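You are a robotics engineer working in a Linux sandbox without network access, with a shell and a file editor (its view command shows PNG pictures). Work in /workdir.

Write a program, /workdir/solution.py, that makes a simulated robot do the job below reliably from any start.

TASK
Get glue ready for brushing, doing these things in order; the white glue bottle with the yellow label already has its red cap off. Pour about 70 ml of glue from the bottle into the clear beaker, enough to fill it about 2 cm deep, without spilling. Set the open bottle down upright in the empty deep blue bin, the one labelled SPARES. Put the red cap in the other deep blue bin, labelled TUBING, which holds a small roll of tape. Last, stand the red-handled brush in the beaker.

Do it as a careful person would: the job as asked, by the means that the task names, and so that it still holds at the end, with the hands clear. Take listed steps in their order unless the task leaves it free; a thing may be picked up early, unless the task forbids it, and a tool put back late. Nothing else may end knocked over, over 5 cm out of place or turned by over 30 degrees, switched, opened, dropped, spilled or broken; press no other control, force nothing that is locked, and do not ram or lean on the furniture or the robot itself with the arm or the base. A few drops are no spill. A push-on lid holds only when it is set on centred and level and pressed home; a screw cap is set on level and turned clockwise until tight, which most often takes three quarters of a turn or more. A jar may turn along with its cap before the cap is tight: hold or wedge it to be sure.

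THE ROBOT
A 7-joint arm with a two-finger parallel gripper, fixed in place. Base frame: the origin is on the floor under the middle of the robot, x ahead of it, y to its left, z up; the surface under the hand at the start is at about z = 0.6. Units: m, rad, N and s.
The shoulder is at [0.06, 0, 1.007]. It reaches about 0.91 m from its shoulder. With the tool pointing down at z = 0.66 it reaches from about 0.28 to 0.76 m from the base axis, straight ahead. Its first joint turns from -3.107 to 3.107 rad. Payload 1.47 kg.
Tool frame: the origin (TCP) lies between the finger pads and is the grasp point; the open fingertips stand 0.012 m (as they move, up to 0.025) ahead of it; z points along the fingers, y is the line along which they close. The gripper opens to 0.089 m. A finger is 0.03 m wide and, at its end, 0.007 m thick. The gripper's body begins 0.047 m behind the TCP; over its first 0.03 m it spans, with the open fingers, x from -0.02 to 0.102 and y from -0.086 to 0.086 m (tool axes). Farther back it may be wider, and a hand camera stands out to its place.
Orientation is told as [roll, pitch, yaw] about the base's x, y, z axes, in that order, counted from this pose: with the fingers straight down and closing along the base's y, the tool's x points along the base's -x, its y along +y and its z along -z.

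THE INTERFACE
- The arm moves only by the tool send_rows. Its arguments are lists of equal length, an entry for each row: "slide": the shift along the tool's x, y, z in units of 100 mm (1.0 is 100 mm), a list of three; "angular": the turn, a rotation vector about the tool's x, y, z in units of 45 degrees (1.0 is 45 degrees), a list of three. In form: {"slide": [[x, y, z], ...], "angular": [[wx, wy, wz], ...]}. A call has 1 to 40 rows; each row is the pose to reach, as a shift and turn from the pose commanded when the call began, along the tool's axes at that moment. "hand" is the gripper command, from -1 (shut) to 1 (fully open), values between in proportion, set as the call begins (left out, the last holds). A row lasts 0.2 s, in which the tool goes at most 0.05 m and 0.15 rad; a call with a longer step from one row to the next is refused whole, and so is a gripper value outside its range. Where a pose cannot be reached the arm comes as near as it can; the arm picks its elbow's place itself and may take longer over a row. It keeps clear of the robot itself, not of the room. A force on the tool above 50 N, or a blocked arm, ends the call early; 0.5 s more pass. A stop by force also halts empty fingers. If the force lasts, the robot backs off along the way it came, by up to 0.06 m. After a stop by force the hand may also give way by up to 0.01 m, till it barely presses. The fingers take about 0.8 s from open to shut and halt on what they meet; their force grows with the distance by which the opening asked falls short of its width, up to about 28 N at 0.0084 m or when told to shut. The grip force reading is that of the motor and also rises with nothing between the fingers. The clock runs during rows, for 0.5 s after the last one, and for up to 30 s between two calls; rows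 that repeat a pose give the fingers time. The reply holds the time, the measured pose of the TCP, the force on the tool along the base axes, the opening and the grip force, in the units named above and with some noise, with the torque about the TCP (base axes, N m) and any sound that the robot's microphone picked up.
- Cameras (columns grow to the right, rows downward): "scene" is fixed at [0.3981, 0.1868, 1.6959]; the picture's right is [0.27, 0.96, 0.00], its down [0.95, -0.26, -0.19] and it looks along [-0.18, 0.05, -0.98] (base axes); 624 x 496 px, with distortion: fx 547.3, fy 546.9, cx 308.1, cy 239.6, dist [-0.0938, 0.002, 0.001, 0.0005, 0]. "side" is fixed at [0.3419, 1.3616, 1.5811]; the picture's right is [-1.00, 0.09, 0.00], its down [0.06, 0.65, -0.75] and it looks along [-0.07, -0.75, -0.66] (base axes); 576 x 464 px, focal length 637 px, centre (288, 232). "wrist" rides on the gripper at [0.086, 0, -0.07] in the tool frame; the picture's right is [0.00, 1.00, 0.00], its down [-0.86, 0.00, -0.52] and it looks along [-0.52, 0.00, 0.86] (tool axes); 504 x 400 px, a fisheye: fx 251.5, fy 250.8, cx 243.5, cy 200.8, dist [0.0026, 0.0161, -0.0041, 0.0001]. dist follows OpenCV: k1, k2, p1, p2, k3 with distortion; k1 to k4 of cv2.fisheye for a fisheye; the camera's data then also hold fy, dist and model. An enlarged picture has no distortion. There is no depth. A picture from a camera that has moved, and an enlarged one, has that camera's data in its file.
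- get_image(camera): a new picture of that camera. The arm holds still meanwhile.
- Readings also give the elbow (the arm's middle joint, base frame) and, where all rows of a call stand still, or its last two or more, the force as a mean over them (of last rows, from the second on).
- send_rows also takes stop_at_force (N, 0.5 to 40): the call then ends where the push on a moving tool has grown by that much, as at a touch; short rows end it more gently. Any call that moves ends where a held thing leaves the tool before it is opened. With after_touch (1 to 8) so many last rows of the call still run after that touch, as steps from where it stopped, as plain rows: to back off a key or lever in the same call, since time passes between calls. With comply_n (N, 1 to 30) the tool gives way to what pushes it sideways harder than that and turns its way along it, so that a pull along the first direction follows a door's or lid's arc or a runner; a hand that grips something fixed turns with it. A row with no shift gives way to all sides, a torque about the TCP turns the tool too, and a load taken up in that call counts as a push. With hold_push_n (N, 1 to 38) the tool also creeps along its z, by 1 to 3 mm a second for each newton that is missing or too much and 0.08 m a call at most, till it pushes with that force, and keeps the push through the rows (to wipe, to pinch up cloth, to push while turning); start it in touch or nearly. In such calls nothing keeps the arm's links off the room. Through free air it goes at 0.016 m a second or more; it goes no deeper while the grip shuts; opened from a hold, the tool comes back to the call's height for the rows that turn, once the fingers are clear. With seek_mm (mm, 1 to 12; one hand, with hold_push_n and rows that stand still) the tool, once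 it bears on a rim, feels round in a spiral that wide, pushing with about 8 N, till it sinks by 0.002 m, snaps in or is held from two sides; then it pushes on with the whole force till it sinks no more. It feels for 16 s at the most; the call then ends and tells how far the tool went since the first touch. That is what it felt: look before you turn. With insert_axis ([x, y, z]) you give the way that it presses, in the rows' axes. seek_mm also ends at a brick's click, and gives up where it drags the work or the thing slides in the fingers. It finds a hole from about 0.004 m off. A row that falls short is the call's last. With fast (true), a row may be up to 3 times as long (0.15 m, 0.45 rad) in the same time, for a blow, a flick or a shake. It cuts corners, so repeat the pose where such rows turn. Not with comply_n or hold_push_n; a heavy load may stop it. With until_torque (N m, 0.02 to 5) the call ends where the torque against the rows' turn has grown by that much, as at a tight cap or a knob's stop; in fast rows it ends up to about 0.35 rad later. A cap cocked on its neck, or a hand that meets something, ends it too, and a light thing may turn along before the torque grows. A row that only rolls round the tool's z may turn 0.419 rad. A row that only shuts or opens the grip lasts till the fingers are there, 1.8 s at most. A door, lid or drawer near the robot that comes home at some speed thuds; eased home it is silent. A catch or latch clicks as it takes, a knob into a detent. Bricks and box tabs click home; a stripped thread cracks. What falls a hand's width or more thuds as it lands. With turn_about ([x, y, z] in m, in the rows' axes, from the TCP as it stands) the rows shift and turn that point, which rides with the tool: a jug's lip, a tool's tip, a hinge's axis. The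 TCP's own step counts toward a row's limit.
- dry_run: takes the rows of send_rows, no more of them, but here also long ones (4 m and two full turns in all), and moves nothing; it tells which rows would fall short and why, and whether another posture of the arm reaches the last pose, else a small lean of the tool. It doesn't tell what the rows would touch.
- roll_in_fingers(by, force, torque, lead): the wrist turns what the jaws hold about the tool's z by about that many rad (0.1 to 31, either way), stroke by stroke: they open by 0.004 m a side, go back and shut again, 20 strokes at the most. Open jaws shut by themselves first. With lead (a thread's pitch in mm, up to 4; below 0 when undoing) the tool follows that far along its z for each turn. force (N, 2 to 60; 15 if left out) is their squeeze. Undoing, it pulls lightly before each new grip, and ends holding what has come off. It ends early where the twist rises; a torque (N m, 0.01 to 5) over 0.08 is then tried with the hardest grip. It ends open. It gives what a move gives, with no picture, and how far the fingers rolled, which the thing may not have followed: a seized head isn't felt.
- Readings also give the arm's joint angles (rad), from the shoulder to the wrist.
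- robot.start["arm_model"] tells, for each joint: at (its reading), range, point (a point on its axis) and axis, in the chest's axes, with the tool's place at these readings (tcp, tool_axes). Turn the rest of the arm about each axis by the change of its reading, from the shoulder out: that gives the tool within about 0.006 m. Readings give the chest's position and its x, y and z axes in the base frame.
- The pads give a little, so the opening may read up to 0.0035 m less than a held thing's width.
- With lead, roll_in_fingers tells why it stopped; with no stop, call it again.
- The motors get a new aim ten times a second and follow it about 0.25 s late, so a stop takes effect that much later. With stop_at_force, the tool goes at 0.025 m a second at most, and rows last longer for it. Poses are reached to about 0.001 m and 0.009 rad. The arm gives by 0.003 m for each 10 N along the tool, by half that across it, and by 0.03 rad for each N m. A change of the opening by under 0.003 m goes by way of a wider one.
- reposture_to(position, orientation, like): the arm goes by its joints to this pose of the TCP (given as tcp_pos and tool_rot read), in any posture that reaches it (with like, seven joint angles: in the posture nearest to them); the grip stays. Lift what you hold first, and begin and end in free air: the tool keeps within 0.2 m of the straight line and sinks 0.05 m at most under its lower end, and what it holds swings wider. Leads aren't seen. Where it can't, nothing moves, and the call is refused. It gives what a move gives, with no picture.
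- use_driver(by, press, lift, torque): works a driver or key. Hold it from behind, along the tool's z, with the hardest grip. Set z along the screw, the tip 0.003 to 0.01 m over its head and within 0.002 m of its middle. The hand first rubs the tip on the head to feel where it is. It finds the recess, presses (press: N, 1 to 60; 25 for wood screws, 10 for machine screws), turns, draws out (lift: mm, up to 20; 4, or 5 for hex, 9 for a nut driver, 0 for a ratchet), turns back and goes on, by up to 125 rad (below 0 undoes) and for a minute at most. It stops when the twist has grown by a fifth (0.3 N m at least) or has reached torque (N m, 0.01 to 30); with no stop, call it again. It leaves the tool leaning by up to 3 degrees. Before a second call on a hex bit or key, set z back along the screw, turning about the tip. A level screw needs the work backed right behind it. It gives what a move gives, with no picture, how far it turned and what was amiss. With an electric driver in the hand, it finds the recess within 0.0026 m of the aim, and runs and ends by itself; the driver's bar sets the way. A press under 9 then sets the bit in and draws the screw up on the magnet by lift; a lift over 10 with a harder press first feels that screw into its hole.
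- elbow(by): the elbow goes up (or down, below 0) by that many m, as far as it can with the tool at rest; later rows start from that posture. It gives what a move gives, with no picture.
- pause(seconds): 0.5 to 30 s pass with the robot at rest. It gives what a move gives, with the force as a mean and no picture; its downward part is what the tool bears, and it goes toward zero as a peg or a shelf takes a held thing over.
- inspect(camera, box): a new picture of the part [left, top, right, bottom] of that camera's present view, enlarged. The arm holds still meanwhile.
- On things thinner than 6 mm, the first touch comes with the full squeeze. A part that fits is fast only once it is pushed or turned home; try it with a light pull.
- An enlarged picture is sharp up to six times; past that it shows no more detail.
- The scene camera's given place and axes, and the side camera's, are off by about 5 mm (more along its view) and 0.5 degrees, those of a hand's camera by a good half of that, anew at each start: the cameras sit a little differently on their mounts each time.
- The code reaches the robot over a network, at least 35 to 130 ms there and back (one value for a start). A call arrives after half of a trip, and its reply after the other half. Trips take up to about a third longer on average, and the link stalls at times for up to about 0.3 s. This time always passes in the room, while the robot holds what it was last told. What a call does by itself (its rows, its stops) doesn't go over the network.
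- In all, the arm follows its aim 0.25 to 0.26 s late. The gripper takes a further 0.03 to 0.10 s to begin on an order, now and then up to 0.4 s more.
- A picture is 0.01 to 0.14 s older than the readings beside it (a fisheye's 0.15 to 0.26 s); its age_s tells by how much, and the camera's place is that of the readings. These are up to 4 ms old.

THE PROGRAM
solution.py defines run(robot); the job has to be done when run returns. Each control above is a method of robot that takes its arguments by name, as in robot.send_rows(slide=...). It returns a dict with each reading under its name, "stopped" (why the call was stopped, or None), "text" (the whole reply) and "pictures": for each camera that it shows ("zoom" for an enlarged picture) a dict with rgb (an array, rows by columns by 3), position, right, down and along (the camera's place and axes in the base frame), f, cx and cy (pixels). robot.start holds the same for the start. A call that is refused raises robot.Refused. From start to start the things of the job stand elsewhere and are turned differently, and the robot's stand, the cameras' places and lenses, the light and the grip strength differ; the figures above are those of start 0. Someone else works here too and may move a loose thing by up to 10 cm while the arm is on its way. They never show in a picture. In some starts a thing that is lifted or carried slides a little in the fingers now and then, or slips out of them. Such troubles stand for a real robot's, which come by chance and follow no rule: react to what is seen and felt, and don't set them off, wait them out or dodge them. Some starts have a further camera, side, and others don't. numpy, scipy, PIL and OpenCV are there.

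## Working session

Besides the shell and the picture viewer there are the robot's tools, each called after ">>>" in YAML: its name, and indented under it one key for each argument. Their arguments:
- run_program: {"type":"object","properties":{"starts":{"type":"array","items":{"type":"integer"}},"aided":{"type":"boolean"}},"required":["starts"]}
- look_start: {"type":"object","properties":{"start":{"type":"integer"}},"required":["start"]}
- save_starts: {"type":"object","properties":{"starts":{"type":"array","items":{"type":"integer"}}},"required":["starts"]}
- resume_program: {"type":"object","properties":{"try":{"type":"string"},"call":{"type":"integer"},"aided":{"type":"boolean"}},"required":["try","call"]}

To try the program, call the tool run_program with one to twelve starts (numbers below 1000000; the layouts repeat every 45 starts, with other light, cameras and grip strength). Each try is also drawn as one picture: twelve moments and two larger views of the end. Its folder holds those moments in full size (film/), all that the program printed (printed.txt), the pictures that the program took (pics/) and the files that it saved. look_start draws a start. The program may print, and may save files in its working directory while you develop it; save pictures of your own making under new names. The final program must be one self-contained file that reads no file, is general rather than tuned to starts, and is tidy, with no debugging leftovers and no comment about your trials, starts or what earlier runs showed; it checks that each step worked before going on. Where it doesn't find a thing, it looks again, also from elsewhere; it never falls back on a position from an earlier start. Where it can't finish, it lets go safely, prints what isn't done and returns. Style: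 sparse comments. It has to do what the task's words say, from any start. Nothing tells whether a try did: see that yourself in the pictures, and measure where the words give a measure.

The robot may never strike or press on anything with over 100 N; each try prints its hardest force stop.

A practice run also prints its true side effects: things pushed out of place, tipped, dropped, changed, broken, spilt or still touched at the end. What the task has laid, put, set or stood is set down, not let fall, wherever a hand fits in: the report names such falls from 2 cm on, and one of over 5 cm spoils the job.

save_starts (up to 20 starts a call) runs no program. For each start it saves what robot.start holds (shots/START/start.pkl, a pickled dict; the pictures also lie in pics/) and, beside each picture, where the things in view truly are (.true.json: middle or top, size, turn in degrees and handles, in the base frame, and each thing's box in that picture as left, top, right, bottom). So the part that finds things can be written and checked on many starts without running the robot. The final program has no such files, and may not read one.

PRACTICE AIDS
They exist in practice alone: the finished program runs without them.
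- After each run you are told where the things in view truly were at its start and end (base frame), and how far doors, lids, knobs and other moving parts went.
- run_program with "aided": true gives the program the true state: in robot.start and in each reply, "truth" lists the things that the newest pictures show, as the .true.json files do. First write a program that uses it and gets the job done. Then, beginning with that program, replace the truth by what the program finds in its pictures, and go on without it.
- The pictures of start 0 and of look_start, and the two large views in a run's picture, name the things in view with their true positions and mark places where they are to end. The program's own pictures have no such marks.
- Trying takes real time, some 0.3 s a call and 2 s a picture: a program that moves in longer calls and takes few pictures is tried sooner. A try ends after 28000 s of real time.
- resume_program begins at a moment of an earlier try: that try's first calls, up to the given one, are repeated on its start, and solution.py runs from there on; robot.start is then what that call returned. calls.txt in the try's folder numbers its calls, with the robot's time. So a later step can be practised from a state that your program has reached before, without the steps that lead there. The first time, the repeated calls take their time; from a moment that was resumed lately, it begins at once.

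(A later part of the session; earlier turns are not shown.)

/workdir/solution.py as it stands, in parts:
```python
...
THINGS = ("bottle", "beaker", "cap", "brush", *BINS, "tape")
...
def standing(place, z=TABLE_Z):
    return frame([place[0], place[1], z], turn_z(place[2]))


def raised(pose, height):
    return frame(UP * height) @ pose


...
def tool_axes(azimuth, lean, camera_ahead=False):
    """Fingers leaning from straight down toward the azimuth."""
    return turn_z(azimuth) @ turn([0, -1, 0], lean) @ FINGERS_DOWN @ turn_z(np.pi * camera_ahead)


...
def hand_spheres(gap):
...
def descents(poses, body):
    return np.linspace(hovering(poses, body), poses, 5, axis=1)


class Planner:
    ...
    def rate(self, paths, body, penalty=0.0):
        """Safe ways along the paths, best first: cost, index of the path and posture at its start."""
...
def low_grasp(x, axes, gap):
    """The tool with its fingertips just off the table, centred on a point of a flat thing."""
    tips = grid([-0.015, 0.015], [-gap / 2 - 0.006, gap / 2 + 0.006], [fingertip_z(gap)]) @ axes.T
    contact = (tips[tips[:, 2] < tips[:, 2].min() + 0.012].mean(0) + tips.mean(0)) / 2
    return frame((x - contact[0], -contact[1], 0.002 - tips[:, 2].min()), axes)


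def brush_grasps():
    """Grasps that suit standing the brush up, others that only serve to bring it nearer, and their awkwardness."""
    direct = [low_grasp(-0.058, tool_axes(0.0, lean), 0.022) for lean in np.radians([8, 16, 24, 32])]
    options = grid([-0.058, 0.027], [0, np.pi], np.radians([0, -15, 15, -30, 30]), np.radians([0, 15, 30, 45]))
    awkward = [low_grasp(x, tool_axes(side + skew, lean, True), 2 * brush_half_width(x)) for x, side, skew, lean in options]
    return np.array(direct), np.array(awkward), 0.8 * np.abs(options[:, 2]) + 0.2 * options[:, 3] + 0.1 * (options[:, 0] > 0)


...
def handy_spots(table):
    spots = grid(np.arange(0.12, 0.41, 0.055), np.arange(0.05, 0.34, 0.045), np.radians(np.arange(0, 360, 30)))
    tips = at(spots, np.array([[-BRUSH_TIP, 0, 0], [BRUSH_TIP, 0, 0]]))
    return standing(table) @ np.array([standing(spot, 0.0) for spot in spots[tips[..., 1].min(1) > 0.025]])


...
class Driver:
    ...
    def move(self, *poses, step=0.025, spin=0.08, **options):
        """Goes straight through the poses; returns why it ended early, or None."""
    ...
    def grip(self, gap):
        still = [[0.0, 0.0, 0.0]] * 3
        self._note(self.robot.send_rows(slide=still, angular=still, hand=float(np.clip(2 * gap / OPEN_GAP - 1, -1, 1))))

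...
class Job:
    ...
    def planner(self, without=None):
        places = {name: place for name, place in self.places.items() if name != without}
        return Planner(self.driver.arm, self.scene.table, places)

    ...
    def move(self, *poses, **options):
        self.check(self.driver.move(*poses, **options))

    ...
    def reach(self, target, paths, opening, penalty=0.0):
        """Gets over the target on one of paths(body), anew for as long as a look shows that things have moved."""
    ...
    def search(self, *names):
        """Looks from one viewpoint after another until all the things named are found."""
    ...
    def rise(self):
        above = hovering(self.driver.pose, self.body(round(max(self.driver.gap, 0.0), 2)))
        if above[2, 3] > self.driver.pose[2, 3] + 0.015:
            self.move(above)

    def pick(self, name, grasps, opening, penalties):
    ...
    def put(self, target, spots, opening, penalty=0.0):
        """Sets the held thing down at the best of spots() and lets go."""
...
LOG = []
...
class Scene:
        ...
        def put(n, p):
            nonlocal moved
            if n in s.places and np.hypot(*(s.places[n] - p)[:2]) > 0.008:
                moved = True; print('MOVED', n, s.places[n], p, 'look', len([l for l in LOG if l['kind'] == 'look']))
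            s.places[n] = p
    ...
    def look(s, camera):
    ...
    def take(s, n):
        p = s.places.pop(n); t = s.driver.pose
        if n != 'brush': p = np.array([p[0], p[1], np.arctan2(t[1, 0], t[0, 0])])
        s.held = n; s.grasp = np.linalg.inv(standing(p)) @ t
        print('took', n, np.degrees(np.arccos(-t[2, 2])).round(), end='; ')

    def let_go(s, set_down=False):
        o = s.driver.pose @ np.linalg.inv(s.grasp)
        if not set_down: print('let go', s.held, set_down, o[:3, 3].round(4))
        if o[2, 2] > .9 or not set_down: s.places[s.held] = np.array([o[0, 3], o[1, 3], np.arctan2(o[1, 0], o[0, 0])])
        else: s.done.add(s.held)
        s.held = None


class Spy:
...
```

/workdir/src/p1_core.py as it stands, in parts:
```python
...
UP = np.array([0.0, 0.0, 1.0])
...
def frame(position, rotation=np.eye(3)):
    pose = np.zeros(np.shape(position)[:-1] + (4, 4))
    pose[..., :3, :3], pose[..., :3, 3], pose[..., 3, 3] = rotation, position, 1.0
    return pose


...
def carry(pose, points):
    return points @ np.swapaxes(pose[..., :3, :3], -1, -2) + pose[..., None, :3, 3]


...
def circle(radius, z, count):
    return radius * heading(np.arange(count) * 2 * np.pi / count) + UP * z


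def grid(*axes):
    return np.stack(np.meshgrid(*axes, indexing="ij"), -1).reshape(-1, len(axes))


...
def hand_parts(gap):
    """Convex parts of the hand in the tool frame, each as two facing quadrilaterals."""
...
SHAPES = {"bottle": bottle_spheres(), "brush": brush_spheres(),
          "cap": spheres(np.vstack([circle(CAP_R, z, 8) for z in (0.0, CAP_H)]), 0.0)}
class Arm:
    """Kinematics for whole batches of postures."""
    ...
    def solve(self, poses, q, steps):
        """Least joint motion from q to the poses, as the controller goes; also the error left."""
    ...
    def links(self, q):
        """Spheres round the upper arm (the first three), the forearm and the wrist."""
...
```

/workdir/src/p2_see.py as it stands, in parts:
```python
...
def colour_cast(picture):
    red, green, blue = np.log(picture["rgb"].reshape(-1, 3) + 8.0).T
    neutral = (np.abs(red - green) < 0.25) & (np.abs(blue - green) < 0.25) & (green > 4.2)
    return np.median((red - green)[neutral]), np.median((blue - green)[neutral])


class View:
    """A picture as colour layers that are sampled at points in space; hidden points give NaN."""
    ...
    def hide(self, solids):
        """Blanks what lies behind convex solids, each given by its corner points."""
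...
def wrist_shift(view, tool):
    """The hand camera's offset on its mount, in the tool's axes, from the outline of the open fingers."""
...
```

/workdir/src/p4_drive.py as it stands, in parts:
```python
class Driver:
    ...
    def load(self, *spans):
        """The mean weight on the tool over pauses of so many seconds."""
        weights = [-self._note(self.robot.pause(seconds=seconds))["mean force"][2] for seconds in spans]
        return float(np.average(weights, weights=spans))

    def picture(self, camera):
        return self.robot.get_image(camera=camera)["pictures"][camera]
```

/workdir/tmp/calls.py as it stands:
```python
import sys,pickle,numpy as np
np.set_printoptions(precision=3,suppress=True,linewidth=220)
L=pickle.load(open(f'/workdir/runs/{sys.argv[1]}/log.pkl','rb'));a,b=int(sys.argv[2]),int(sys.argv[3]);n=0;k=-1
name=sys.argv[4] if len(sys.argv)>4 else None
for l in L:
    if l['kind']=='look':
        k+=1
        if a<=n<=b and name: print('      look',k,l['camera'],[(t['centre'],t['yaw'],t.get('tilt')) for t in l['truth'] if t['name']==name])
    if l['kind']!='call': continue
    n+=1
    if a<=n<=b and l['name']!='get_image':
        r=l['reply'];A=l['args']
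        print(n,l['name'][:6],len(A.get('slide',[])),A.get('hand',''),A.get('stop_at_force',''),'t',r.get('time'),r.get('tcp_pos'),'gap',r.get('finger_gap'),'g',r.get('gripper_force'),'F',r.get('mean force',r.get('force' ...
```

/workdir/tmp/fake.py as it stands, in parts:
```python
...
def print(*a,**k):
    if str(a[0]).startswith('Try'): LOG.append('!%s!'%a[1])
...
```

View /workdir/runs/008_start21/film.png

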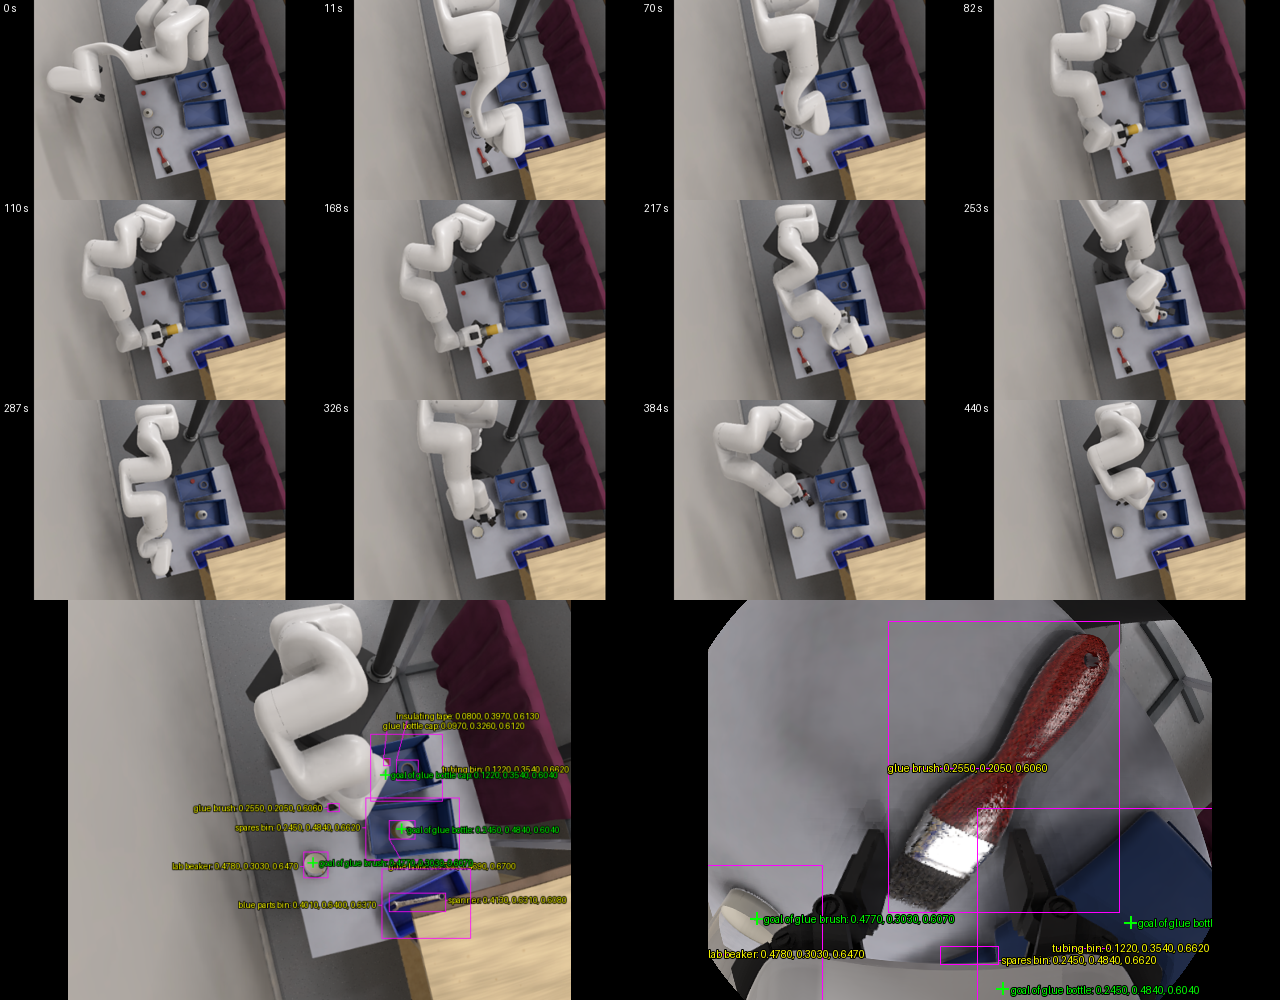

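```bash
cd /workdir && python3 tmp/calls.py 008_start26 95 125 'glue brush'; python3 tmp/calls.py 008_start13 68 98 'glue bottle cap'; python3 tmp/calls.py 008_start3 10 27 'glue bottle'
```

```text
95 repost 0   t 262.1 [0.3514, 0.5674, 0.8255] gap 0.0599 g 0.0 F [-0.7, -0.1, -0.5]  
96 repost 0   t 263.6 [0.4973, 0.5834, 0.81] gap 0.0599 g 0.0 F [0.1, -0.3, -0.3]  
97 repost 0   t 265.0 [0.6206, 0.5698, 0.8005] gap 0.0599 g 0.1 F [-0.3, -0.2, -0.5]  
      look 30 wrist [([0.589, 0.537, 0.606], -133.0, 0)]
99 send_r 6  8 t 270.2 [0.6189, 0.5718, 0.6897] gap 0.0599 g 0.0 F [-0.1, 0.1, 1.1]  
      look 31 wrist [([0.589, 0.537, 0.606], -133.0, 0)]
101 send_r 2   t 271.3 [0.6216, 0.5697, 0.6901] gap 0.0599 g 0.1 F [0.5, 0.0, 0.6]  
102 send_r 16  8 t 275.1 [0.6191, 0.5691, 0.6301] gap 0.0599 g 0.0 F [-0.2, 0.2, 0.2]  
      look 32 wrist [([0.548, 0.591, 0.606], -139.0, 0)]
104 send_r 8   t 277.6 [0.6182, 0.5702, 0.7991] gap 0.0599 g 0.1 F [-0.1, -0.2, 0.2]  
105 send_r 3 0.35440180586907455  t 279.4 [0.6183, 0.5702, 0.799] gap 0.0599 g 0.2 F [0.12, -0.29, -0.25]  
106 repost 0   t 280.9 [0.5981, 0.5557, 0.7947] gap 0.0599 g 0.0 F [0.7, -0.2, -1.2]  
107 repost 0   t 282.3 [0.5647, 0.5526, 0.7932] gap 0.0599 g 0.1 F [-0.9, 0.0, 0.3]  
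108 repost 0   t 283.6 [0.5239, 0.5622, 0.8003] gap 0.0599 g 0.0 F [-1.0, 0.6, -0.2]  
      look 33 wrist [([0.548, 0.591, 0.606], -139.0, 0)]
110 send_r 6  8 t 288.9 [0.5238, 0.5611, 0.6901] gap 0.0599 g 0.1 F [0.1, -0.2, -0.1]  
      look 34 wrist [([0.548, 0.591, 0.606], -139.0, 0)]
112 send_r 2   t 290.0 [0.5241, 0.5628, 0.6893] gap 0.0599 g 0.1 F [-0.5, 1.3, -0.8]  
113 send_r 16  8 t 293.7 [0.5235, 0.5633, 0.6302] gap 0.0599 g 0.1 F [-0.4, 0.5, -0.6]  
      look 35 wrist [([0.548, 0.591, 0.606], -139.0, 0)]
115 send_r 3 -1.0  t 295.4 [0.5232, 0.5629, 0.6309] gap 0.0402 g 27.9 F [0.03, 0.06, 1.47]  
116 send_r 3 0.35440180586907455  t 296.9 [0.5233, 0.5627, 0.6306] gap 0.0605 g 0.1 F [-0.02, 0.07, 0.2]  
117 send_r 8   t 299.1 [0.5216, 0.5624, 0.7992] gap 0.0605 g 0.1 F [-0.1, -0.5, 0.4]  
118 send_r 3 0.35440180586907455  t 301.4 [0.5218, 0.5624, 0.7992] gap 0.0605 g 0.0 F [-0.2, 0.01, 0.09]  
119 repost 0   t 302.6 [0.5238, 0.562, 0.8004] gap 0.0605 g 0.1 F [0.3, 0.4, 0.8]  
      look 36 wrist [([0.541, 0.599, 0.606], -118.0, 0)]
121 repost 0   t 303.9 [0.5255, 0.5641, 0.8] gap 0.0605 g 0.0 F [0.0, 0.4, 0.2]  
      look 37 wrist [([0.541, 0.599, 0.606], -118.0, 0)]
123 send_r 6  8 t 309.1 [0.5264, 0.5646, 0.6894] gap 0.0605 g 0.1 F [-0.3, -0.1, 0.1]  
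      look 38 wrist [([0.541, 0.599, 0.606], -118.0, 0)]
125 send_r 2   t 310.2 [0.5255, 0.5634, 0.6896] gap 0.0605 g 0.1 F [-0.1, 0.8, 0.7]  
68 send_r 3 0.489841986455982  t 247.9 [0.3172, 0.6204, 0.6945] gap 0.0667 g 0.1 F [0.12, -0.07, -0.15]  
69 send_r 6   t 249.7 [0.3172, 0.619, 0.7992] gap 0.0667 g 0.0 F [-0.3, -0.9, -0.1]  
      look 22 wrist [([0.389, 0.177, 0.608], -135.0, 0)]
      look 23 scene [([0.389, 0.177, 0.608], -135.0, 0)]
72 send_r 3 0.12866817155756216  t 252.9 [0.3171, 0.6192, 0.7992] gap 0.0505 g 0.0 F [0.01, -0.22, -0.01]  
73 repost 0   t 255.0 [0.3759, 0.5814, 0.8184] gap 0.0505 g 0.0 F [0.0, -0.2, 0.5]  
74 repost 0   t 256.4 [0.3986, 0.4974, 0.8094] gap 0.0505 g 0.1 F [-0.8, 0.5, -0.2]  
75 repost 0   t 257.7 [0.4023, 0.3574, 0.7902] gap 0.0505 g 0.1 F [-0.7, 0.2, -0.2]  
76 repost 0   t 259.1 [0.3892, 0.1771, 0.7979] gap 0.0505 g 0.0 F [0.6, -0.2, 0.6]  
      look 24 wrist [([0.389, 0.177, 0.608], -135.0, 0)]
78 send_r 6  8 t 264.4 [0.3889, 0.1763, 0.6862] gap 0.0505 g 0.0 F [-0.4, 0.9, 0.0]  
      look 25 wrist [([0.389, 0.177, 0.608], -135.0, 0)]
80 send_r 2   t 265.5 [0.3888, 0.1771, 0.6856] gap 0.0505 g 0.1 F [0.3, 0.3, 0.2]  
81 send_r 16  8 t 269.3 [0.3886, 0.1773, 0.6274] gap 0.0505 g 0.2 F [0.4, 0.9, 0.4]  
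      look 26 wrist [([0.389, 0.177, 0.608], -135.0, 0)]
83 send_r 3 -1.0  t 271.0 [0.3885, 0.1773, 0.6274] gap 0.0287 g 23.8 F [0.08, -0.07, -0.03]  
84 send_r 9   t 273.4 [0.3888, 0.1771, 0.8026] gap 0.0287 g 24.0 F [-0.2, 0.3, 1.0]  
      look 27 wrist [([0.389, 0.177, 0.783], -135.0, 0)]
86 repost 0   t 275.5 [0.4017, 0.339, 0.807] gap 0.0287 g 24.5 F [-0.6, -0.1, 0.1]  
87 repost 0   t 276.9 [0.4154, 0.436, 0.8383] gap 0.0287 g 24.0 F [0.2, -0.1, 1.3]  
88 repost 0   t 278.3 [0.4051, 0.4691, 0.8492] gap 0.0287 g 24.3 F [0.8, 0.0, 0.1]  
89 repost 0   t 279.6 [0.3461, 0.4569, 0.8284] gap 0.0287 g 23.5 F [-0.1, 0.4, -0.4]  
90 repost 0   t 281.0 [0.2235, 0.4286, 0.8025] gap 0.0287 g 23.8 F [-0.4, 0.1, 0.5]  
      look 28 wrist [([0.222, 0.429, 0.763], 144.0, 4)]
92 send_r 2   t 282.5 [0.224, 0.4288, 0.8027] gap 0.0001 g 19.8 F [0.7, 0.3, -0.2] stopped in row 2: the held thing left the tool; th 
93 send_r 3 0.12866817155756216  t 284.9 [0.224, 0.4288, 0.8027] gap 0.0499 g 0.1 F [-0.23, -0.1, -0.16]  
94 repost 0   t 286.1 [0.2238, 0.4281, 0.7976] gap 0.0499 g 0.0 F [-0.1, 0.5, -0.3]  
      look 29 wrist [([0.204, 0.455, 0.612], 132.0, 0)]
96 send_r 3 0.12866817155756216  t 288.3 [0.2238, 0.4283, 0.7978] gap 0.0499 g 0.1 F [-0.05, 0.06, 0.11]  
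97 send_r 3 0.12866817155756216  t 290.2 [0.2238, 0.4283, 0.7978] gap 0.0499 g 0.0 F [0.01, -0.12, 0.02]  
98 send_r 3 0.12866817155756216  t 292.3 [0.2238, 0.4283, 0.7978] gap 0.0499 g 0.0 F [0.12, 0.04, 0.01]  
10 repost 0   t 18.8 [0.4563, 0.3253, 0.8624] gap 0.08 g 0.1 F [0.4, 0.3, 0.5]  
11 repost 0   t 20.3 [0.3851, 0.1865, 0.7945] gap 0.08 g 0.0 F [0.0, 0.5, 0.7]  
      look 6 wrist [([0.379, 0.192, 0.666], -152.0, 0)]
13 send_r 2   t 21.5 [0.3852, 0.1869, 0.7915] gap 0.08 g 0.1 F [0.6, 0.8, 0.5]  
14 send_r 26  8 t 27.4 [0.3852, 0.1875, 0.692] gap 0.08 g 0.0 F [-0.1, -0.1, 0.0]  
      look 7 wrist [([0.379, 0.192, 0.666], -152.0, 0)]
16 send_r 3 -1.0  t 29.1 [0.3851, 0.1874, 0.6921] gap 0.0517 g 27.4 F [0.02, -0.28, 0.09]  
17 send_r 9   t 31.6 [0.3853, 0.1874, 0.8665] gap 0.0512 g 25.8 F [0.8, -0.2, -0.9]  
      look 8 wrist [([0.38, 0.192, 0.84], -145.0, 1)]
19 pause 0   t 62.4 [0.3852, 0.1875, 0.8662] gap 0.0512 g 25.7 F [-0.03, 0.03, -1.67]  
20 repost 0   t 64.2 [0.5312, 0.3073, 0.8789] gap 0.0507 g 24.9 F [0.4, -0.3, -1.4]  
21 repost 0   t 65.6 [0.6128, 0.4693, 0.8755] gap 0.0507 g 24.7 F [0.0, -0.1, -1.3]  
22 repost 0   t 67.0 [0.6056, 0.6333, 0.8636] gap 0.0507 g 24.8 F [-0.5, 0.7, -1.6]  
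      look 9 wrist [([0.623, 0.644, 0.835], -171.0, 37)]
24 send_r 14   t 70.6 [0.6103, 0.635, 0.8157] gap 0.0507 g 25.1 F [0.4, 1.0, -1.2]  
      look 10 wrist [([0.637, 0.646, 0.796], -167.0, 57)]
26 send_r 7   t 72.8 [0.611, 0.6335, 0.8108] gap 0.0507 g 25.3 F [0.3, -1.0, -1.0]  
      look 11 wrist [([0.641, 0.643, 0.797], -158.0, 69)]
```

```bash
cd /workdir && cat > exp/brush_test.py <<'E'

def run(robot):
    np.set_printoptions(precision=4, suppress=True)
    job = Job(Spy(robot)); d = job.driver; sc = job.scene
    try:
        job.search(*THINGS)
        direct, awkward, awk = brush_grasps()
        job.pick("brush", awkward[:16], 0.06, awk[:16])
        spots, hand = handy_spots(sc.table), hand_spheres(0.06)
        later = np.full(len(spots), 5.0)
        for cost, index, _ in job.planner().rate(descents((spots @ direct[2]), hand), hand)[::-1]:
            later[index] = cost
        job.put("table", lambda: spots, 0.06, later)
        for lean, depth in [(16, 0), (16, 0), (24, 0), (8, 0), (16, .002), (24, .002), (16, 0), (24, 0), (16, .002), (24, .002)]:
            g = raised(low_grasp(-0.058, tool_axes(0.0, np.radians(lean)), 0.022), -depth)
            try:
                sc.look('wrist')
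                i, path = job.reach('brush', lambda body: descents((standing(job.places['brush']) @ raised(g, depth))[None], body), 0.06)
                goal = raised(path()[-1], -depth)
                d.move(raised(goal, 0.02)); d.move(goal, step=0.004)
                d.grip(0.0); F = LOG[-1]['reply'].get('mean force'); z = d.pose[2, 3] - goal[2, 3]
                sc.take('brush')
                print('\nlean', lean, depth, 'gap', d.gap, 'F', F, 'dz %.4f' % z, 't', LOG[-1]['reply']['time'])
                job.move(raised(goal, 0.03)); sc.look('wrist')
                job.move(raised(goal, 0.17)); sc.look('wrist')
                job.move(raised(goal, 0.004))
                d.grip(0.06); sc.let_go(True); job.rise()
            except Setback as e:
                print(e); d.grip(0.06); job.rise()
    finally:
        pickle.dump(LOG, open('log.pkl', 'wb'))
E
cp solution.py tmp/solution_aided.py; cat tmp/solution_aided.py exp/brush_test.py > solution.py
```

```text
(no output)
```

>>> run_program:
  starts: [21,13,7]
  aided: true

```text
start 21: the program ran to its end; ended at 132 s after 98 calls; force stops 0; side effects: none; picture: runs/009_start21/film.png
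truly, at the start (base frame, m): glue bottle middle [0.412, 0.197, 0.666], turned 66.0 degrees; lab beaker middle [0.478, 0.303, 0.647], turned -178.0 degrees; shelf bin top [0.245, 0.484, 0.604], turned 38.0 degrees; glue bottle cap middle [0.322, 0.102, 0.608], turned -135.0 degrees; shelf bin top [0.122, 0.354, 0.604], turned -135.0 degrees; glue brush middle [0.607, 0.429, 0.606], turned 58.0 degrees
truly, at the end (base frame, m): glue bottle middle [0.412, 0.197, 0.666], turned 66.0 degrees; lab beaker middle [0.478, 0.303, 0.647], turned -178.0 degrees; shelf bin top [0.245, 0.484, 0.604], turned 38.0 degrees; glue bottle cap middle [0.322, 0.102, 0.608], turned -135.0 degrees; shelf bin top [0.122, 0.354, 0.604], turned -135.0 degrees; glue brush middle [0.468, 0.409, 0.606], turned 148.0 degrees; spanner middle [0.413, 0.631, 0.608], turned -47.0 degrees; blue parts bin middle [0.401, 0.64, 0.637], turned -124.0 degrees; spares bin middle [0.245, 0.484, 0.662], turned 38.0 degrees; tubing bin middle [0.122, 0.354, 0.662], turned -135.0 degrees; insulating tape middle [0.08, 0.397, 0.613], turned -135.0 degrees
took brush 0.0;   held 9 brush off [ 0.6 -1.1 -4.1] tilt 4 0.1 gap 0.0233
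  held 10 brush off [ 1.7  0.5 -6.6] tilt 7 0.2 gap 0.0233
took brush 16.0; 
lean 16 0 gap 0.0233 F [-0.06, 0.04, 0.1] dz 0.0003 t 68.4
took brush 16.0; 
lean 16 0 gap 0.023 F [-0.11, 0.08, -0.09] dz 0.0011 t 85.0
took brush 24.0; 
lean 24 0 gap 0.0233 F [-0.1, 0.06, 0.13] dz -0.0004 t 101.6
took brush 8.0; 
lean 8 0 gap 0.0232 F [-0.19, 0.05, 0.22] dz 0.0005 t 118.7
   send_rows 122.4 stopped in row 7: the held thing left the tool; the commanded pose is now the measured one [-0.7, 0.4, -0.2] None
let go brush False [0.4247 0.4749 0.7714]
the brush slipped out of the fingers
MOVED brush [0.4247 0.4749 2.3473] [0.468  0.409  2.5831] look 27
there is no safe way to the brush
there is no safe way to the brush
there is no safe way to the brush
there is no safe way to the brush
there is no safe way to the brush
there is no safe way to the brush

start 13: the program crashed; ended at 11 s after 8 calls; force stops 0; side effects: none; picture: runs/009_start13/film.png
truly, at the start (base frame, m): glue bottle middle [0.3, 0.282, 0.666], turned -62.0 degrees; lab beaker middle [0.47, 0.404, 0.647], turned -166.0 degrees; shelf bin top [0.307, 0.64, 0.604], turned 46.0 degrees; glue bottle cap middle [0.389, 0.177, 0.608], turned -135.0 degrees; shelf bin top [0.189, 0.429, 0.604], turned -135.0 degrees; glue brush middle [0.652, 0.57, 0.606], turned -157.0 degrees
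truly, at the end (base frame, m): glue bottle middle [0.3, 0.282, 0.666], turned -62.0 degrees; lab beaker middle [0.47, 0.404, 0.647], turned -166.0 degrees; shelf bin top [0.307, 0.64, 0.604], turned 46.0 degrees; glue bottle cap middle [0.389, 0.177, 0.608], turned -135.0 degrees; shelf bin top [0.189, 0.429, 0.604], turned -135.0 degrees; glue brush middle [0.652, 0.57, 0.606], turned -157.0 degrees; spares bin middle [0.307, 0.64, 0.662], turned 46.0 degrees; tubing bin middle [0.189, 0.429, 0.662], turned -135.0 degrees; blue parts bin middle [0.467, 0.715, 0.637], turned -124.0 degrees; spanner middle [0.48, 0.706, 0.608], turned -47.0 degrees; insulating tape middle [0.146, 0.472, 0.613], turned -135.0 degrees
Traceback (most recent call last):
  File "solution.py", line 1231, in run
    job.pick("brush", awkward[:16], 0.06, awk[:16])
    ~~~~~~~~^^^^^^^^^^^^^^^^^^^^^^^^^^^^^^^^^^^^^^^
  File "solution.py", line 972, in pick
    index, path = self.reach(name, paths, opening, np.resize(penalties, len(paths(hand_spheres(opening)))))
                  ~~~~~~~~~~^^^^^^^^^^^^^^^^^^^^^^^^^^^^^^^^^^^^^^^^^^^^^^^^^^^^^^^^^^^^^^^^^^^^^^^^^^^^^^^
  File "solution.py", line 937, in reach
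    index = self.travel(paths(body), body, target, penalty)
  File "solution.py", line 931, in travel
    raise Setback(f"there is no safe way to the {target or 'viewpoint'}")
<run_path>.Setback: there is no safe way to the brush

start 7: the program ran to its end; ended at 224 s after 167 calls; force stops 0; side effects: none; picture: runs/009_start7/film.png
truly, at the start (base frame, m): glue bottle middle [0.333, -0.114, 0.666], turned -166.0 degrees; lab beaker middle [0.518, 0.063, 0.647], turned 58.0 degrees; shelf bin top [0.529, 0.309, 0.604], turned -170.0 degrees; glue bottle cap middle [0.3, -0.029, 0.608], turned 180.0 degrees; shelf bin top [0.337, 0.291, 0.604], turned 180.0 degrees; glue brush middle [0.689, -0.035, 0.606], turned 10.0 degrees; tubing bin middle [0.337, 0.291, 0.662], turned 180.0 degrees
truly, at the end (base frame, m): glue bottle middle [0.333, -0.114, 0.666], turned -166.0 degrees; lab beaker middle [0.518, 0.063, 0.647], turned 58.0 degrees; shelf bin top [0.529, 0.309, 0.604], turned -170.0 degrees; glue bottle cap middle [0.3, -0.029, 0.608], turned 180.0 degrees; shelf bin top [0.337, 0.291, 0.604], turned 180.0 degrees; glue brush middle [0.632, -0.14, 0.606], turned 1.0 degrees
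took brush 0.0; took brush 16.0; 
lean 16 0 gap 0.0234 F [0.08, -0.1, 0.07] dz 0.0006 t 66.6
took brush 16.0; 
lean 16 0 gap 0.0231 F [0.03, -0.06, 0.09] dz -0.0003 t 82.8
took brush 24.0; 
lean 24 0 gap 0.0228 F [0.15, 0.19, 0.06] dz 0.0005 t 99.0
took brush 8.0; 
lean 8 0 gap 0.0233 F [0.0, 0.01, -0.01] dz 0.0005 t 115.3
took brush 16.0; 
lean 16 0.002 gap 0.0233 F [0.02, -0.38, 0.57] dz 0.0006 t 131.7
took brush 24.0; 
lean 24 0.002 gap 0.023 F [-0.39, 0.47, 1.59] dz 0.0003 t 148.3
took brush 16.0; 
lean 16 0 gap 0.0231 F [-0.1, 0.15, 0.15] dz 0.0009 t 164.5
took brush 24.0; 
lean 24 0 gap 0.0233 F [0.09, 0.03, -0.16] dz -0.0004 t 180.9
took brush 16.0; 
lean 16 0.002 gap 0.0231 F [-0.11, -0.48, 1.12] dz 0.0003 t 197.6
took brush 24.0; 
lean 24 0.002 gap 0.0232 F [0.05, -0.03, 0.54] dz 0.0005 t 214.2
```

```bash
cd /workdir && cat > tmp/sheet2.py <<'E'
import sys,pickle,cv2,numpy as np
items=eval(sys.argv[1]);n=int(sys.argv[2]);w=int(sys.argv[3]) if len(sys.argv)>3 else 378
ims=[];cache={}
for run,i in items:
    if run not in cache: cache[run]=[l for l in pickle.load(open(f'/workdir/runs/{run}/log.pkl','rb')) if l['kind']=='look']
    im=cv2.imdecode(cache[run][i]['picture']['rgb'],1);im=cv2.resize(im,(w,w*400//504),interpolation=cv2.INTER_AREA);cv2.putText(im,f'{run[9:]}:{i}',(5,18),0,.6,(255,255,0),2);ims.append(im)
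while len(ims)%n: ims.append(0*ims[0])
cv2.imwrite('/workdir/tmp/m.png',np.vstack([np.hstack(ims[k:k+n]) for k in range(0,len(ims),n)])[...,::-1])
E
python3 tmp/sheet2.py "[('008_start2',i) for i in (9,11,13,14,16,17)]+[('008_start13',i) for i in (11,18,19)]" 3 440
```

```text
(no output)
```

View /workdir/tmp/m.png

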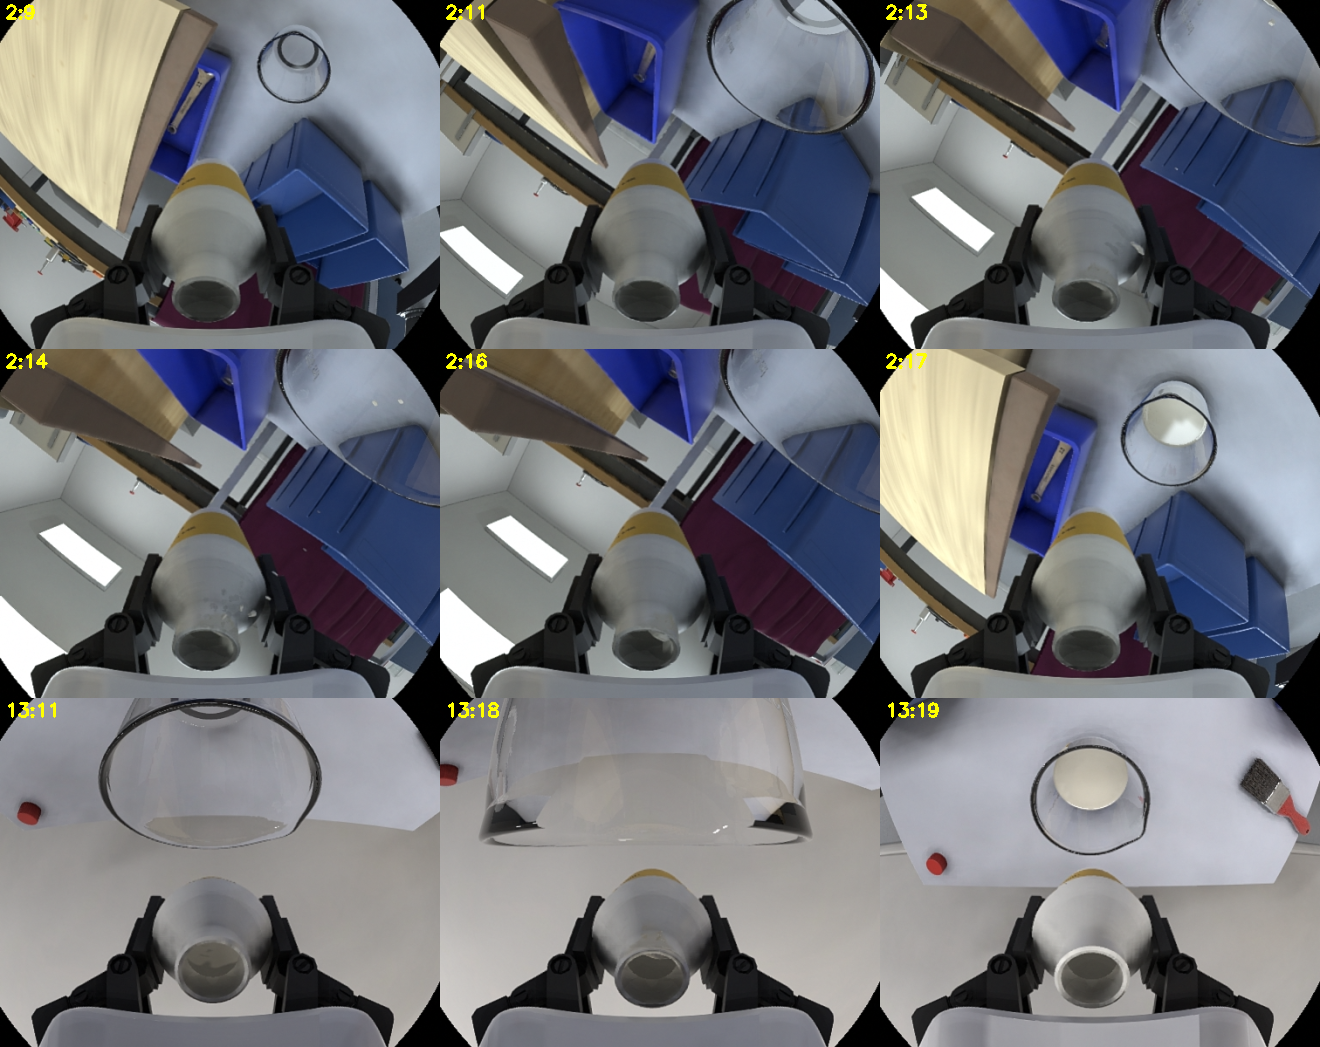

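```bash
cd /workdir && cat > tmp/tl2.py <<'E'
import sys,pickle,numpy as np
for r in sys.argv[1:]:
    L=pickle.load(open(f'/workdir/runs/{r}/log.pkl','rb'));C=[l for l in L if l['kind']=='call'];t=0
    o=[]
    for i in range(1,62):
        tt=C[i]['reply'].get('time',t);o.append('%s %.1f/%.0f'%(C[i]['name'][:3],tt-t,C[i]['real']-C[i-1]['real']));t=tt
    print(r,' | '.join(o[14:]))
E
python3 tmp/tl2.py 008_start11 008_start35; python3 - <<'E'
import pickle
L=pickle.load(open('/workdir/runs/008_start11/log.pkl','rb'));C=[l for l in L if l['kind']=='call']
print([l['reply']['text'] for l in C if l['name']=='pause'][2])
print([l['reply']['text'] for l in C if l['name']=='send_rows' and l['args'].get('hand')==-1][0])
E
```

```text
008_start11 sen 1.7/2 | sen 2.4/4 | get 0.0/2 | pau 30.7/38 | rep 2.7/5 | rep 1.5/14 | rep 1.4/29 | get 0.0/7 | sen 3.9/33 | get 0.0/5 | sen 2.2/38 | get 0.0/10 | sen 2.1/37 | pau 3.6/149 | pau 8.6/323 | get 0.0/7 | sen 1.3/36 | pau 3.6/142 | pau 8.6/389 | get 0.0/8 | sen 1.3/50 | pau 3.6/176 | pau 14.6/462 | get 0.0/9 | sen 1.3/34 | pau 3.6/90 | pau 14.6/239 | get 0.0/6 | sen 1.1/16 | pau 3.6/58 | pau 14.6/166 | get 0.0/4 | sen 6.2/37 | pau 20.6/36 | get 0.0/3 | sen 1.5/4 | rep 2.7/12 | rep 1.5/13 | rep 1.4/12 | rep 1.5/12 | rep 1.4/12 | get 0.0/3 | sen 1.2/6 | sen 7.2/23 | sen 3.7/8 | get 0.0/4 | sen 1.5/2
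008_start35 sen 1.6/2 | sen 2.3/4 | get 0.0/2 | pau 30.7/40 | rep 2.8/11 | rep 1.4/18 | get 0.0/4 | sen 3.9/28 | get 0.0/5 | sen 2.0/39 | get 0.0/4 | sen 1.8/33 | pau 3.5/122 | pau 8.6/330 | get 0.0/8 | sen 1.2/50 | pau 3.5/137 | pau 8.6/380 | get 0.0/9 | sen 1.2/59 | pau 3.5/155 | pau 8.6/341 | get 0.0/7 | sen 1.0/36 | pau 3.5/122 | pau 14.6/413 | get 0.0/5 | sen 6.0/62 | pau 20.5/44 | get 0.0/4 | sen 1.5/4 | rep 3.5/14 | rep 1.2/10 | get 0.0/3 | sen 1.1/6 | sen 7.1/12 | sen 3.7/8 | get 0.0/2 | sen 1.4/2 | sen 1.9/2 | get 0.0/2 | get 0.0/2 | sen 2.8/4 | rep 2.0/3 | rep 1.4/2 | rep 1.3/2 | rep 2.1/3
time: 91.7
tcp_pos: [0.284, 0.3399, 0.7838]
tool_rot: [-0.796, -0.651, 0.914]
force: [0.2, 0.0, -2.5]
mean force: [-0.07, 0.04, -1.53]
wrist_torque: [0.0, 0.07, 0.01]
finger_gap: 0.0521
gripper_force: 27.7
joint angles: [0.801, 0.372, 0.618, 2.466, -1.482, 1.199, -1.162]
elbow: [0.1379, 0.1253, 1.2652]
chest position: [-0.0001, 0.0, 1.0069]
chest axes: [[1.0, 0.0, 0.0], [0.0, 1.0, 0.0], [0.0, 0.0, 1.0]]
time: 32.6
tcp_pos: [0.4284, 0.1804, 0.6845]
tool_rot: [0.001, 0.569, -1.222]
force: [0.8, -0.2, 0.4]
mean force: [-0.02, -0.09, -0.05]
wrist_torque: [0.01, 0.0, 0.03]
finger_gap: 0.0521
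gripper_force: 27.7
joint angles: [0.143, 0.539, 0.117, 2.306, 1.002, 0.611, -2.599]
elbow: [0.2528, 0.0358, 1.2295]
joints allow a turn about the tool's z of: [5.76, -1.92]
chest position: [-0.0001, 0.0, 1.0069]
chest axes: [[1.0, 0.0, 0.0], [0.0, 1.0, 0.0], [0.0, 0.0, 1.0]]
```

```bash
cd /workdir && cat > src/p5_scene.py <<'E'

def ball(centre, radius):
    return centre + radius * np.vstack([circle(1, 0, 8), circle(0.7, 0.7, 8), circle(0.7, -0.7, 8), UP, -UP])


def camera_view(picture, cast, driver, shift, held=None):
    """The picture with the robot blanked, and with it the corner points `held` of the tool frame."""
    tool, parts = driver.pose, [part.reshape(-1, 3) for part in hand_parts(round(max(driver.gap, 0.0), 3))]
    if picture.get("model") == "fisheye":
        view = View(picture, cast, tool[:3, :3] @ shift)
        solids = [carry(tool, part) for part in parts[:-1]]
    else:
        view = View(picture, cast, error=0.01)
        centres, radii = driver.arm.links(driver.q)
        wrist = np.vstack([ball(UP * z, 0.04) for z in (-0.15, -0.25)])
        solids = [*map(ball, centres[0], radii), *(carry(tool, part) for part in (*parts, wrist))]
    view.hide(solids + ([] if held is None else [carry(tool, held)]))
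    return view
E
cat > tmp/h.py <<'E'
import sys,time,pickle,glob,types,os
exec(''.join(open('/workdir/src/'+f).read() for f in ['p1_core.py','p2_see.py','p3_plan.py','p4_drive.py','p5_scene.py']))
np.set_printoptions(precision=1,suppress=True,linewidth=200)
NAMES=dict(bottle='glue bottle',beaker='lab beaker',cap='glue bottle cap',brush='glue brush')
RUNS=[os.path.basename(os.path.dirname(p)) for p in sorted(glob.glob('/workdir/runs/00[78]*/log.pkl'))]
def load(run):
    L=pickle.load(open(f'/workdir/runs/{run}/log.pkl','rb'));S=[l for l in L if l['kind']=='start'][0];K=[l for l in L if l['kind']=='look']
    arm=Arm(S['start'])
    for k in K:
        k['picture']['rgb']=cv2.imdecode(k['picture']['rgb'],1);k['driver']=types.SimpleNamespace(pose=k['pose'],q=k['q'],gap=k['gap'],arm=arm)
        k['true']={n:t for n,m in NAMES.items() for t in k['truth'] if t['name']==m}
    casts={k['camera']:colour_cast(k['picture']) for k in K[:2]}
    shift=wrist_shift(View(K[1]['picture'],casts['wrist']),K[1]['pose'])
    return S,K,casts,shift
def view_of(k,casts,shift,hide=True):
    held=carry(np.linalg.inv(k['grasp']),SHAPES[k['held']][:,:3]) if k['held'] and hide else None
    return camera_view(k['picture'],casts[k['camera']],k['driver'],shift,held)
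def disc(c,r,r0=-1):
    def area(step):
        g=grid(*[np.arange(-r,r+1e-6,step)]*2,[0.]);d=np.hypot(g[:,0],g[:,1]);return g[(d<=r)&(d>r0)]+[c[0],c[1],0]
    return area
def table_area(table,c=None,r0=0):
    def area(step):
        g=carry(standing(table,0),grid(np.arange(0,.595,step),np.arange(0,.62,step),[0.]))
        return g if c is None else g[np.hypot(*(g[:,:2]-c[:2]).T)>r0]
    return area
E
cat > tmp/t2.py <<'E'
exec(open('tmp/h.py').read())
# camera offset from close views of known things
for run in RUNS:
    S,K,casts,shift=load(run);rows=[];rhs=[]
    for i,k in enumerate(K):
        if k['camera']!='wrist': continue
        v=view_of(k,casts,np.zeros(3))
        for n,f,z in (('beaker',find_beaker,.094),('cap',find_cap,.008),('bottle',find_bottle,.132)):
            if n in k['true'] and n!=k['held'] and k['true'][n]['centre'][2]<dict(beaker=.65,cap=.609,bottle=.667)[n]:
                t=np.array(k['true'][n]['centre']);p,s=f(v,disc(t,.012))
                if p is None or s<.6: continue
                P=np.array([p[0],p[1],.6+z]);T=np.array([t[0],t[1],.6+z]);d=np.linalg.norm(T-v.position);u=(T-v.position)/d
                if d>.45: continue
                R=k['pose'][:3,:3];Pp=np.eye(3)-np.outer(u,u)
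                A=np.hstack([Pp@R,Pp@np.cross(R.T,T-v.position).T]);rows.append(A);rhs.append(Pp@(T-P))
    A=np.vstack(rows);b=np.concatenate(rhs);x=np.linalg.solve(A.T@A/.0007**2+np.diag([1/.004**2]*3+[1/.006**2]*3),A.T@b/.0007**2)
    print(run,len(rows),'fit',x[:3]*1000,np.degrees(x[3:]),'fingers',shift*1000,'diff',(x[:3]-shift)*1000,'rms %.1f -> %.1f'%(1000*b.std(),1000*(A@x-b).std()),flush=True)
E
OMP_NUM_THREADS=1 python3 tmp/t2.py
```

```text
007_start0 16 fit [-1.1  5.1  2.2] [ 0.  -0.1  0. ] fingers [-2.9  3.1  2.1] diff [1.8 2.  0. ] rms 2.2 -> 0.7
007_start24 18 fit [-0.   2.5  1.8] [ 0.  -0.4 -0. ] fingers [-2.2  1.3  0.6] diff [2.2 1.2 1.2] rms 1.8 -> 1.2
008_start11 25 fit [ 0.4  0.4 -1.3] [-0.1 -0.3 -0.4] fingers [-3.6  1.6 -1.8] diff [ 4.  -1.2  0.6] rms 1.3 -> 0.6
008_start13 20 fit [-2.2  1.6  0.2] [-0.1 -0.2  0.1] fingers [-3.7  0.4 -0.4] diff [1.5 1.3 0.6] rms 1.7 -> 0.7
008_start18 19 fit [ 3.8 -2.7 -3.2] [-0.3 -0.5 -0.3] fingers [ 1.  -0.5 -3.1] diff [ 2.9 -2.2 -0. ] rms 1.5 -> 0.7
008_start2 21 fit [2.9 1.4 1.6] [-0.3 -0.3  0.1] fingers [0.5 1.8 1.8] diff [ 2.4 -0.4 -0.2] rms 2.0 -> 0.7
008_start21 23 fit [-0.   2.6 -1.3] [-0.1 -0.3  0.1] fingers [-2.5  2.4 -1.4] diff [2.5 0.2 0.1] rms 2.0 -> 0.7
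008_start26 6 fit [ 1.3 -3.1  4.2] [-0.2  0.1 -0.3] fingers [-0.7 -2.8  5. ] diff [ 2.  -0.4 -0.9] rms 1.8 -> 0.3
008_start3 9 fit [ 0.1 -0.4  2.4] [ 0.   0.  -0.2] fingers [-2.2 -0.4  4.3] diff [ 2.3  0.  -1.9] rms 1.0 -> 0.5
008_start30 6 fit [-3.2 -1.   1.8] [-0.6 -0.1  0.1] fingers [-4.2  0.6  6.9] diff [ 1.  -1.6 -5. ] rms 2.3 -> 0.7
008_start35 18 fit [-1.3  1.8  0.6] [0.3 0.1 0. ] fingers [-2.2 -0.8  1.1] diff [ 0.9  2.5 -0.5] rms 0.9 -> 0.8
008_start42 5 fit [-1.3  0.2  1.7] [-0.6  0.3 -0.7] fingers [-4.6  1.3  4.4] diff [ 3.2 -1.1 -2.7] rms 2.6 -> 0.5
008_start7 20 fit [ 2.2  1.3 -3.3] [-0.1 -0.3  0.1] fingers [-0.6  2.3 -5.6] diff [ 2.8 -1.   2.3] rms 1.7 -> 1.2
008_start9 16 fit [-4.6 -3.3  4.8] [-0.3 -0.1 -0.4] fingers [-8.  -0.8  5.5] diff [ 3.5 -2.5 -0.7] rms 3.0 -> 0.7
```

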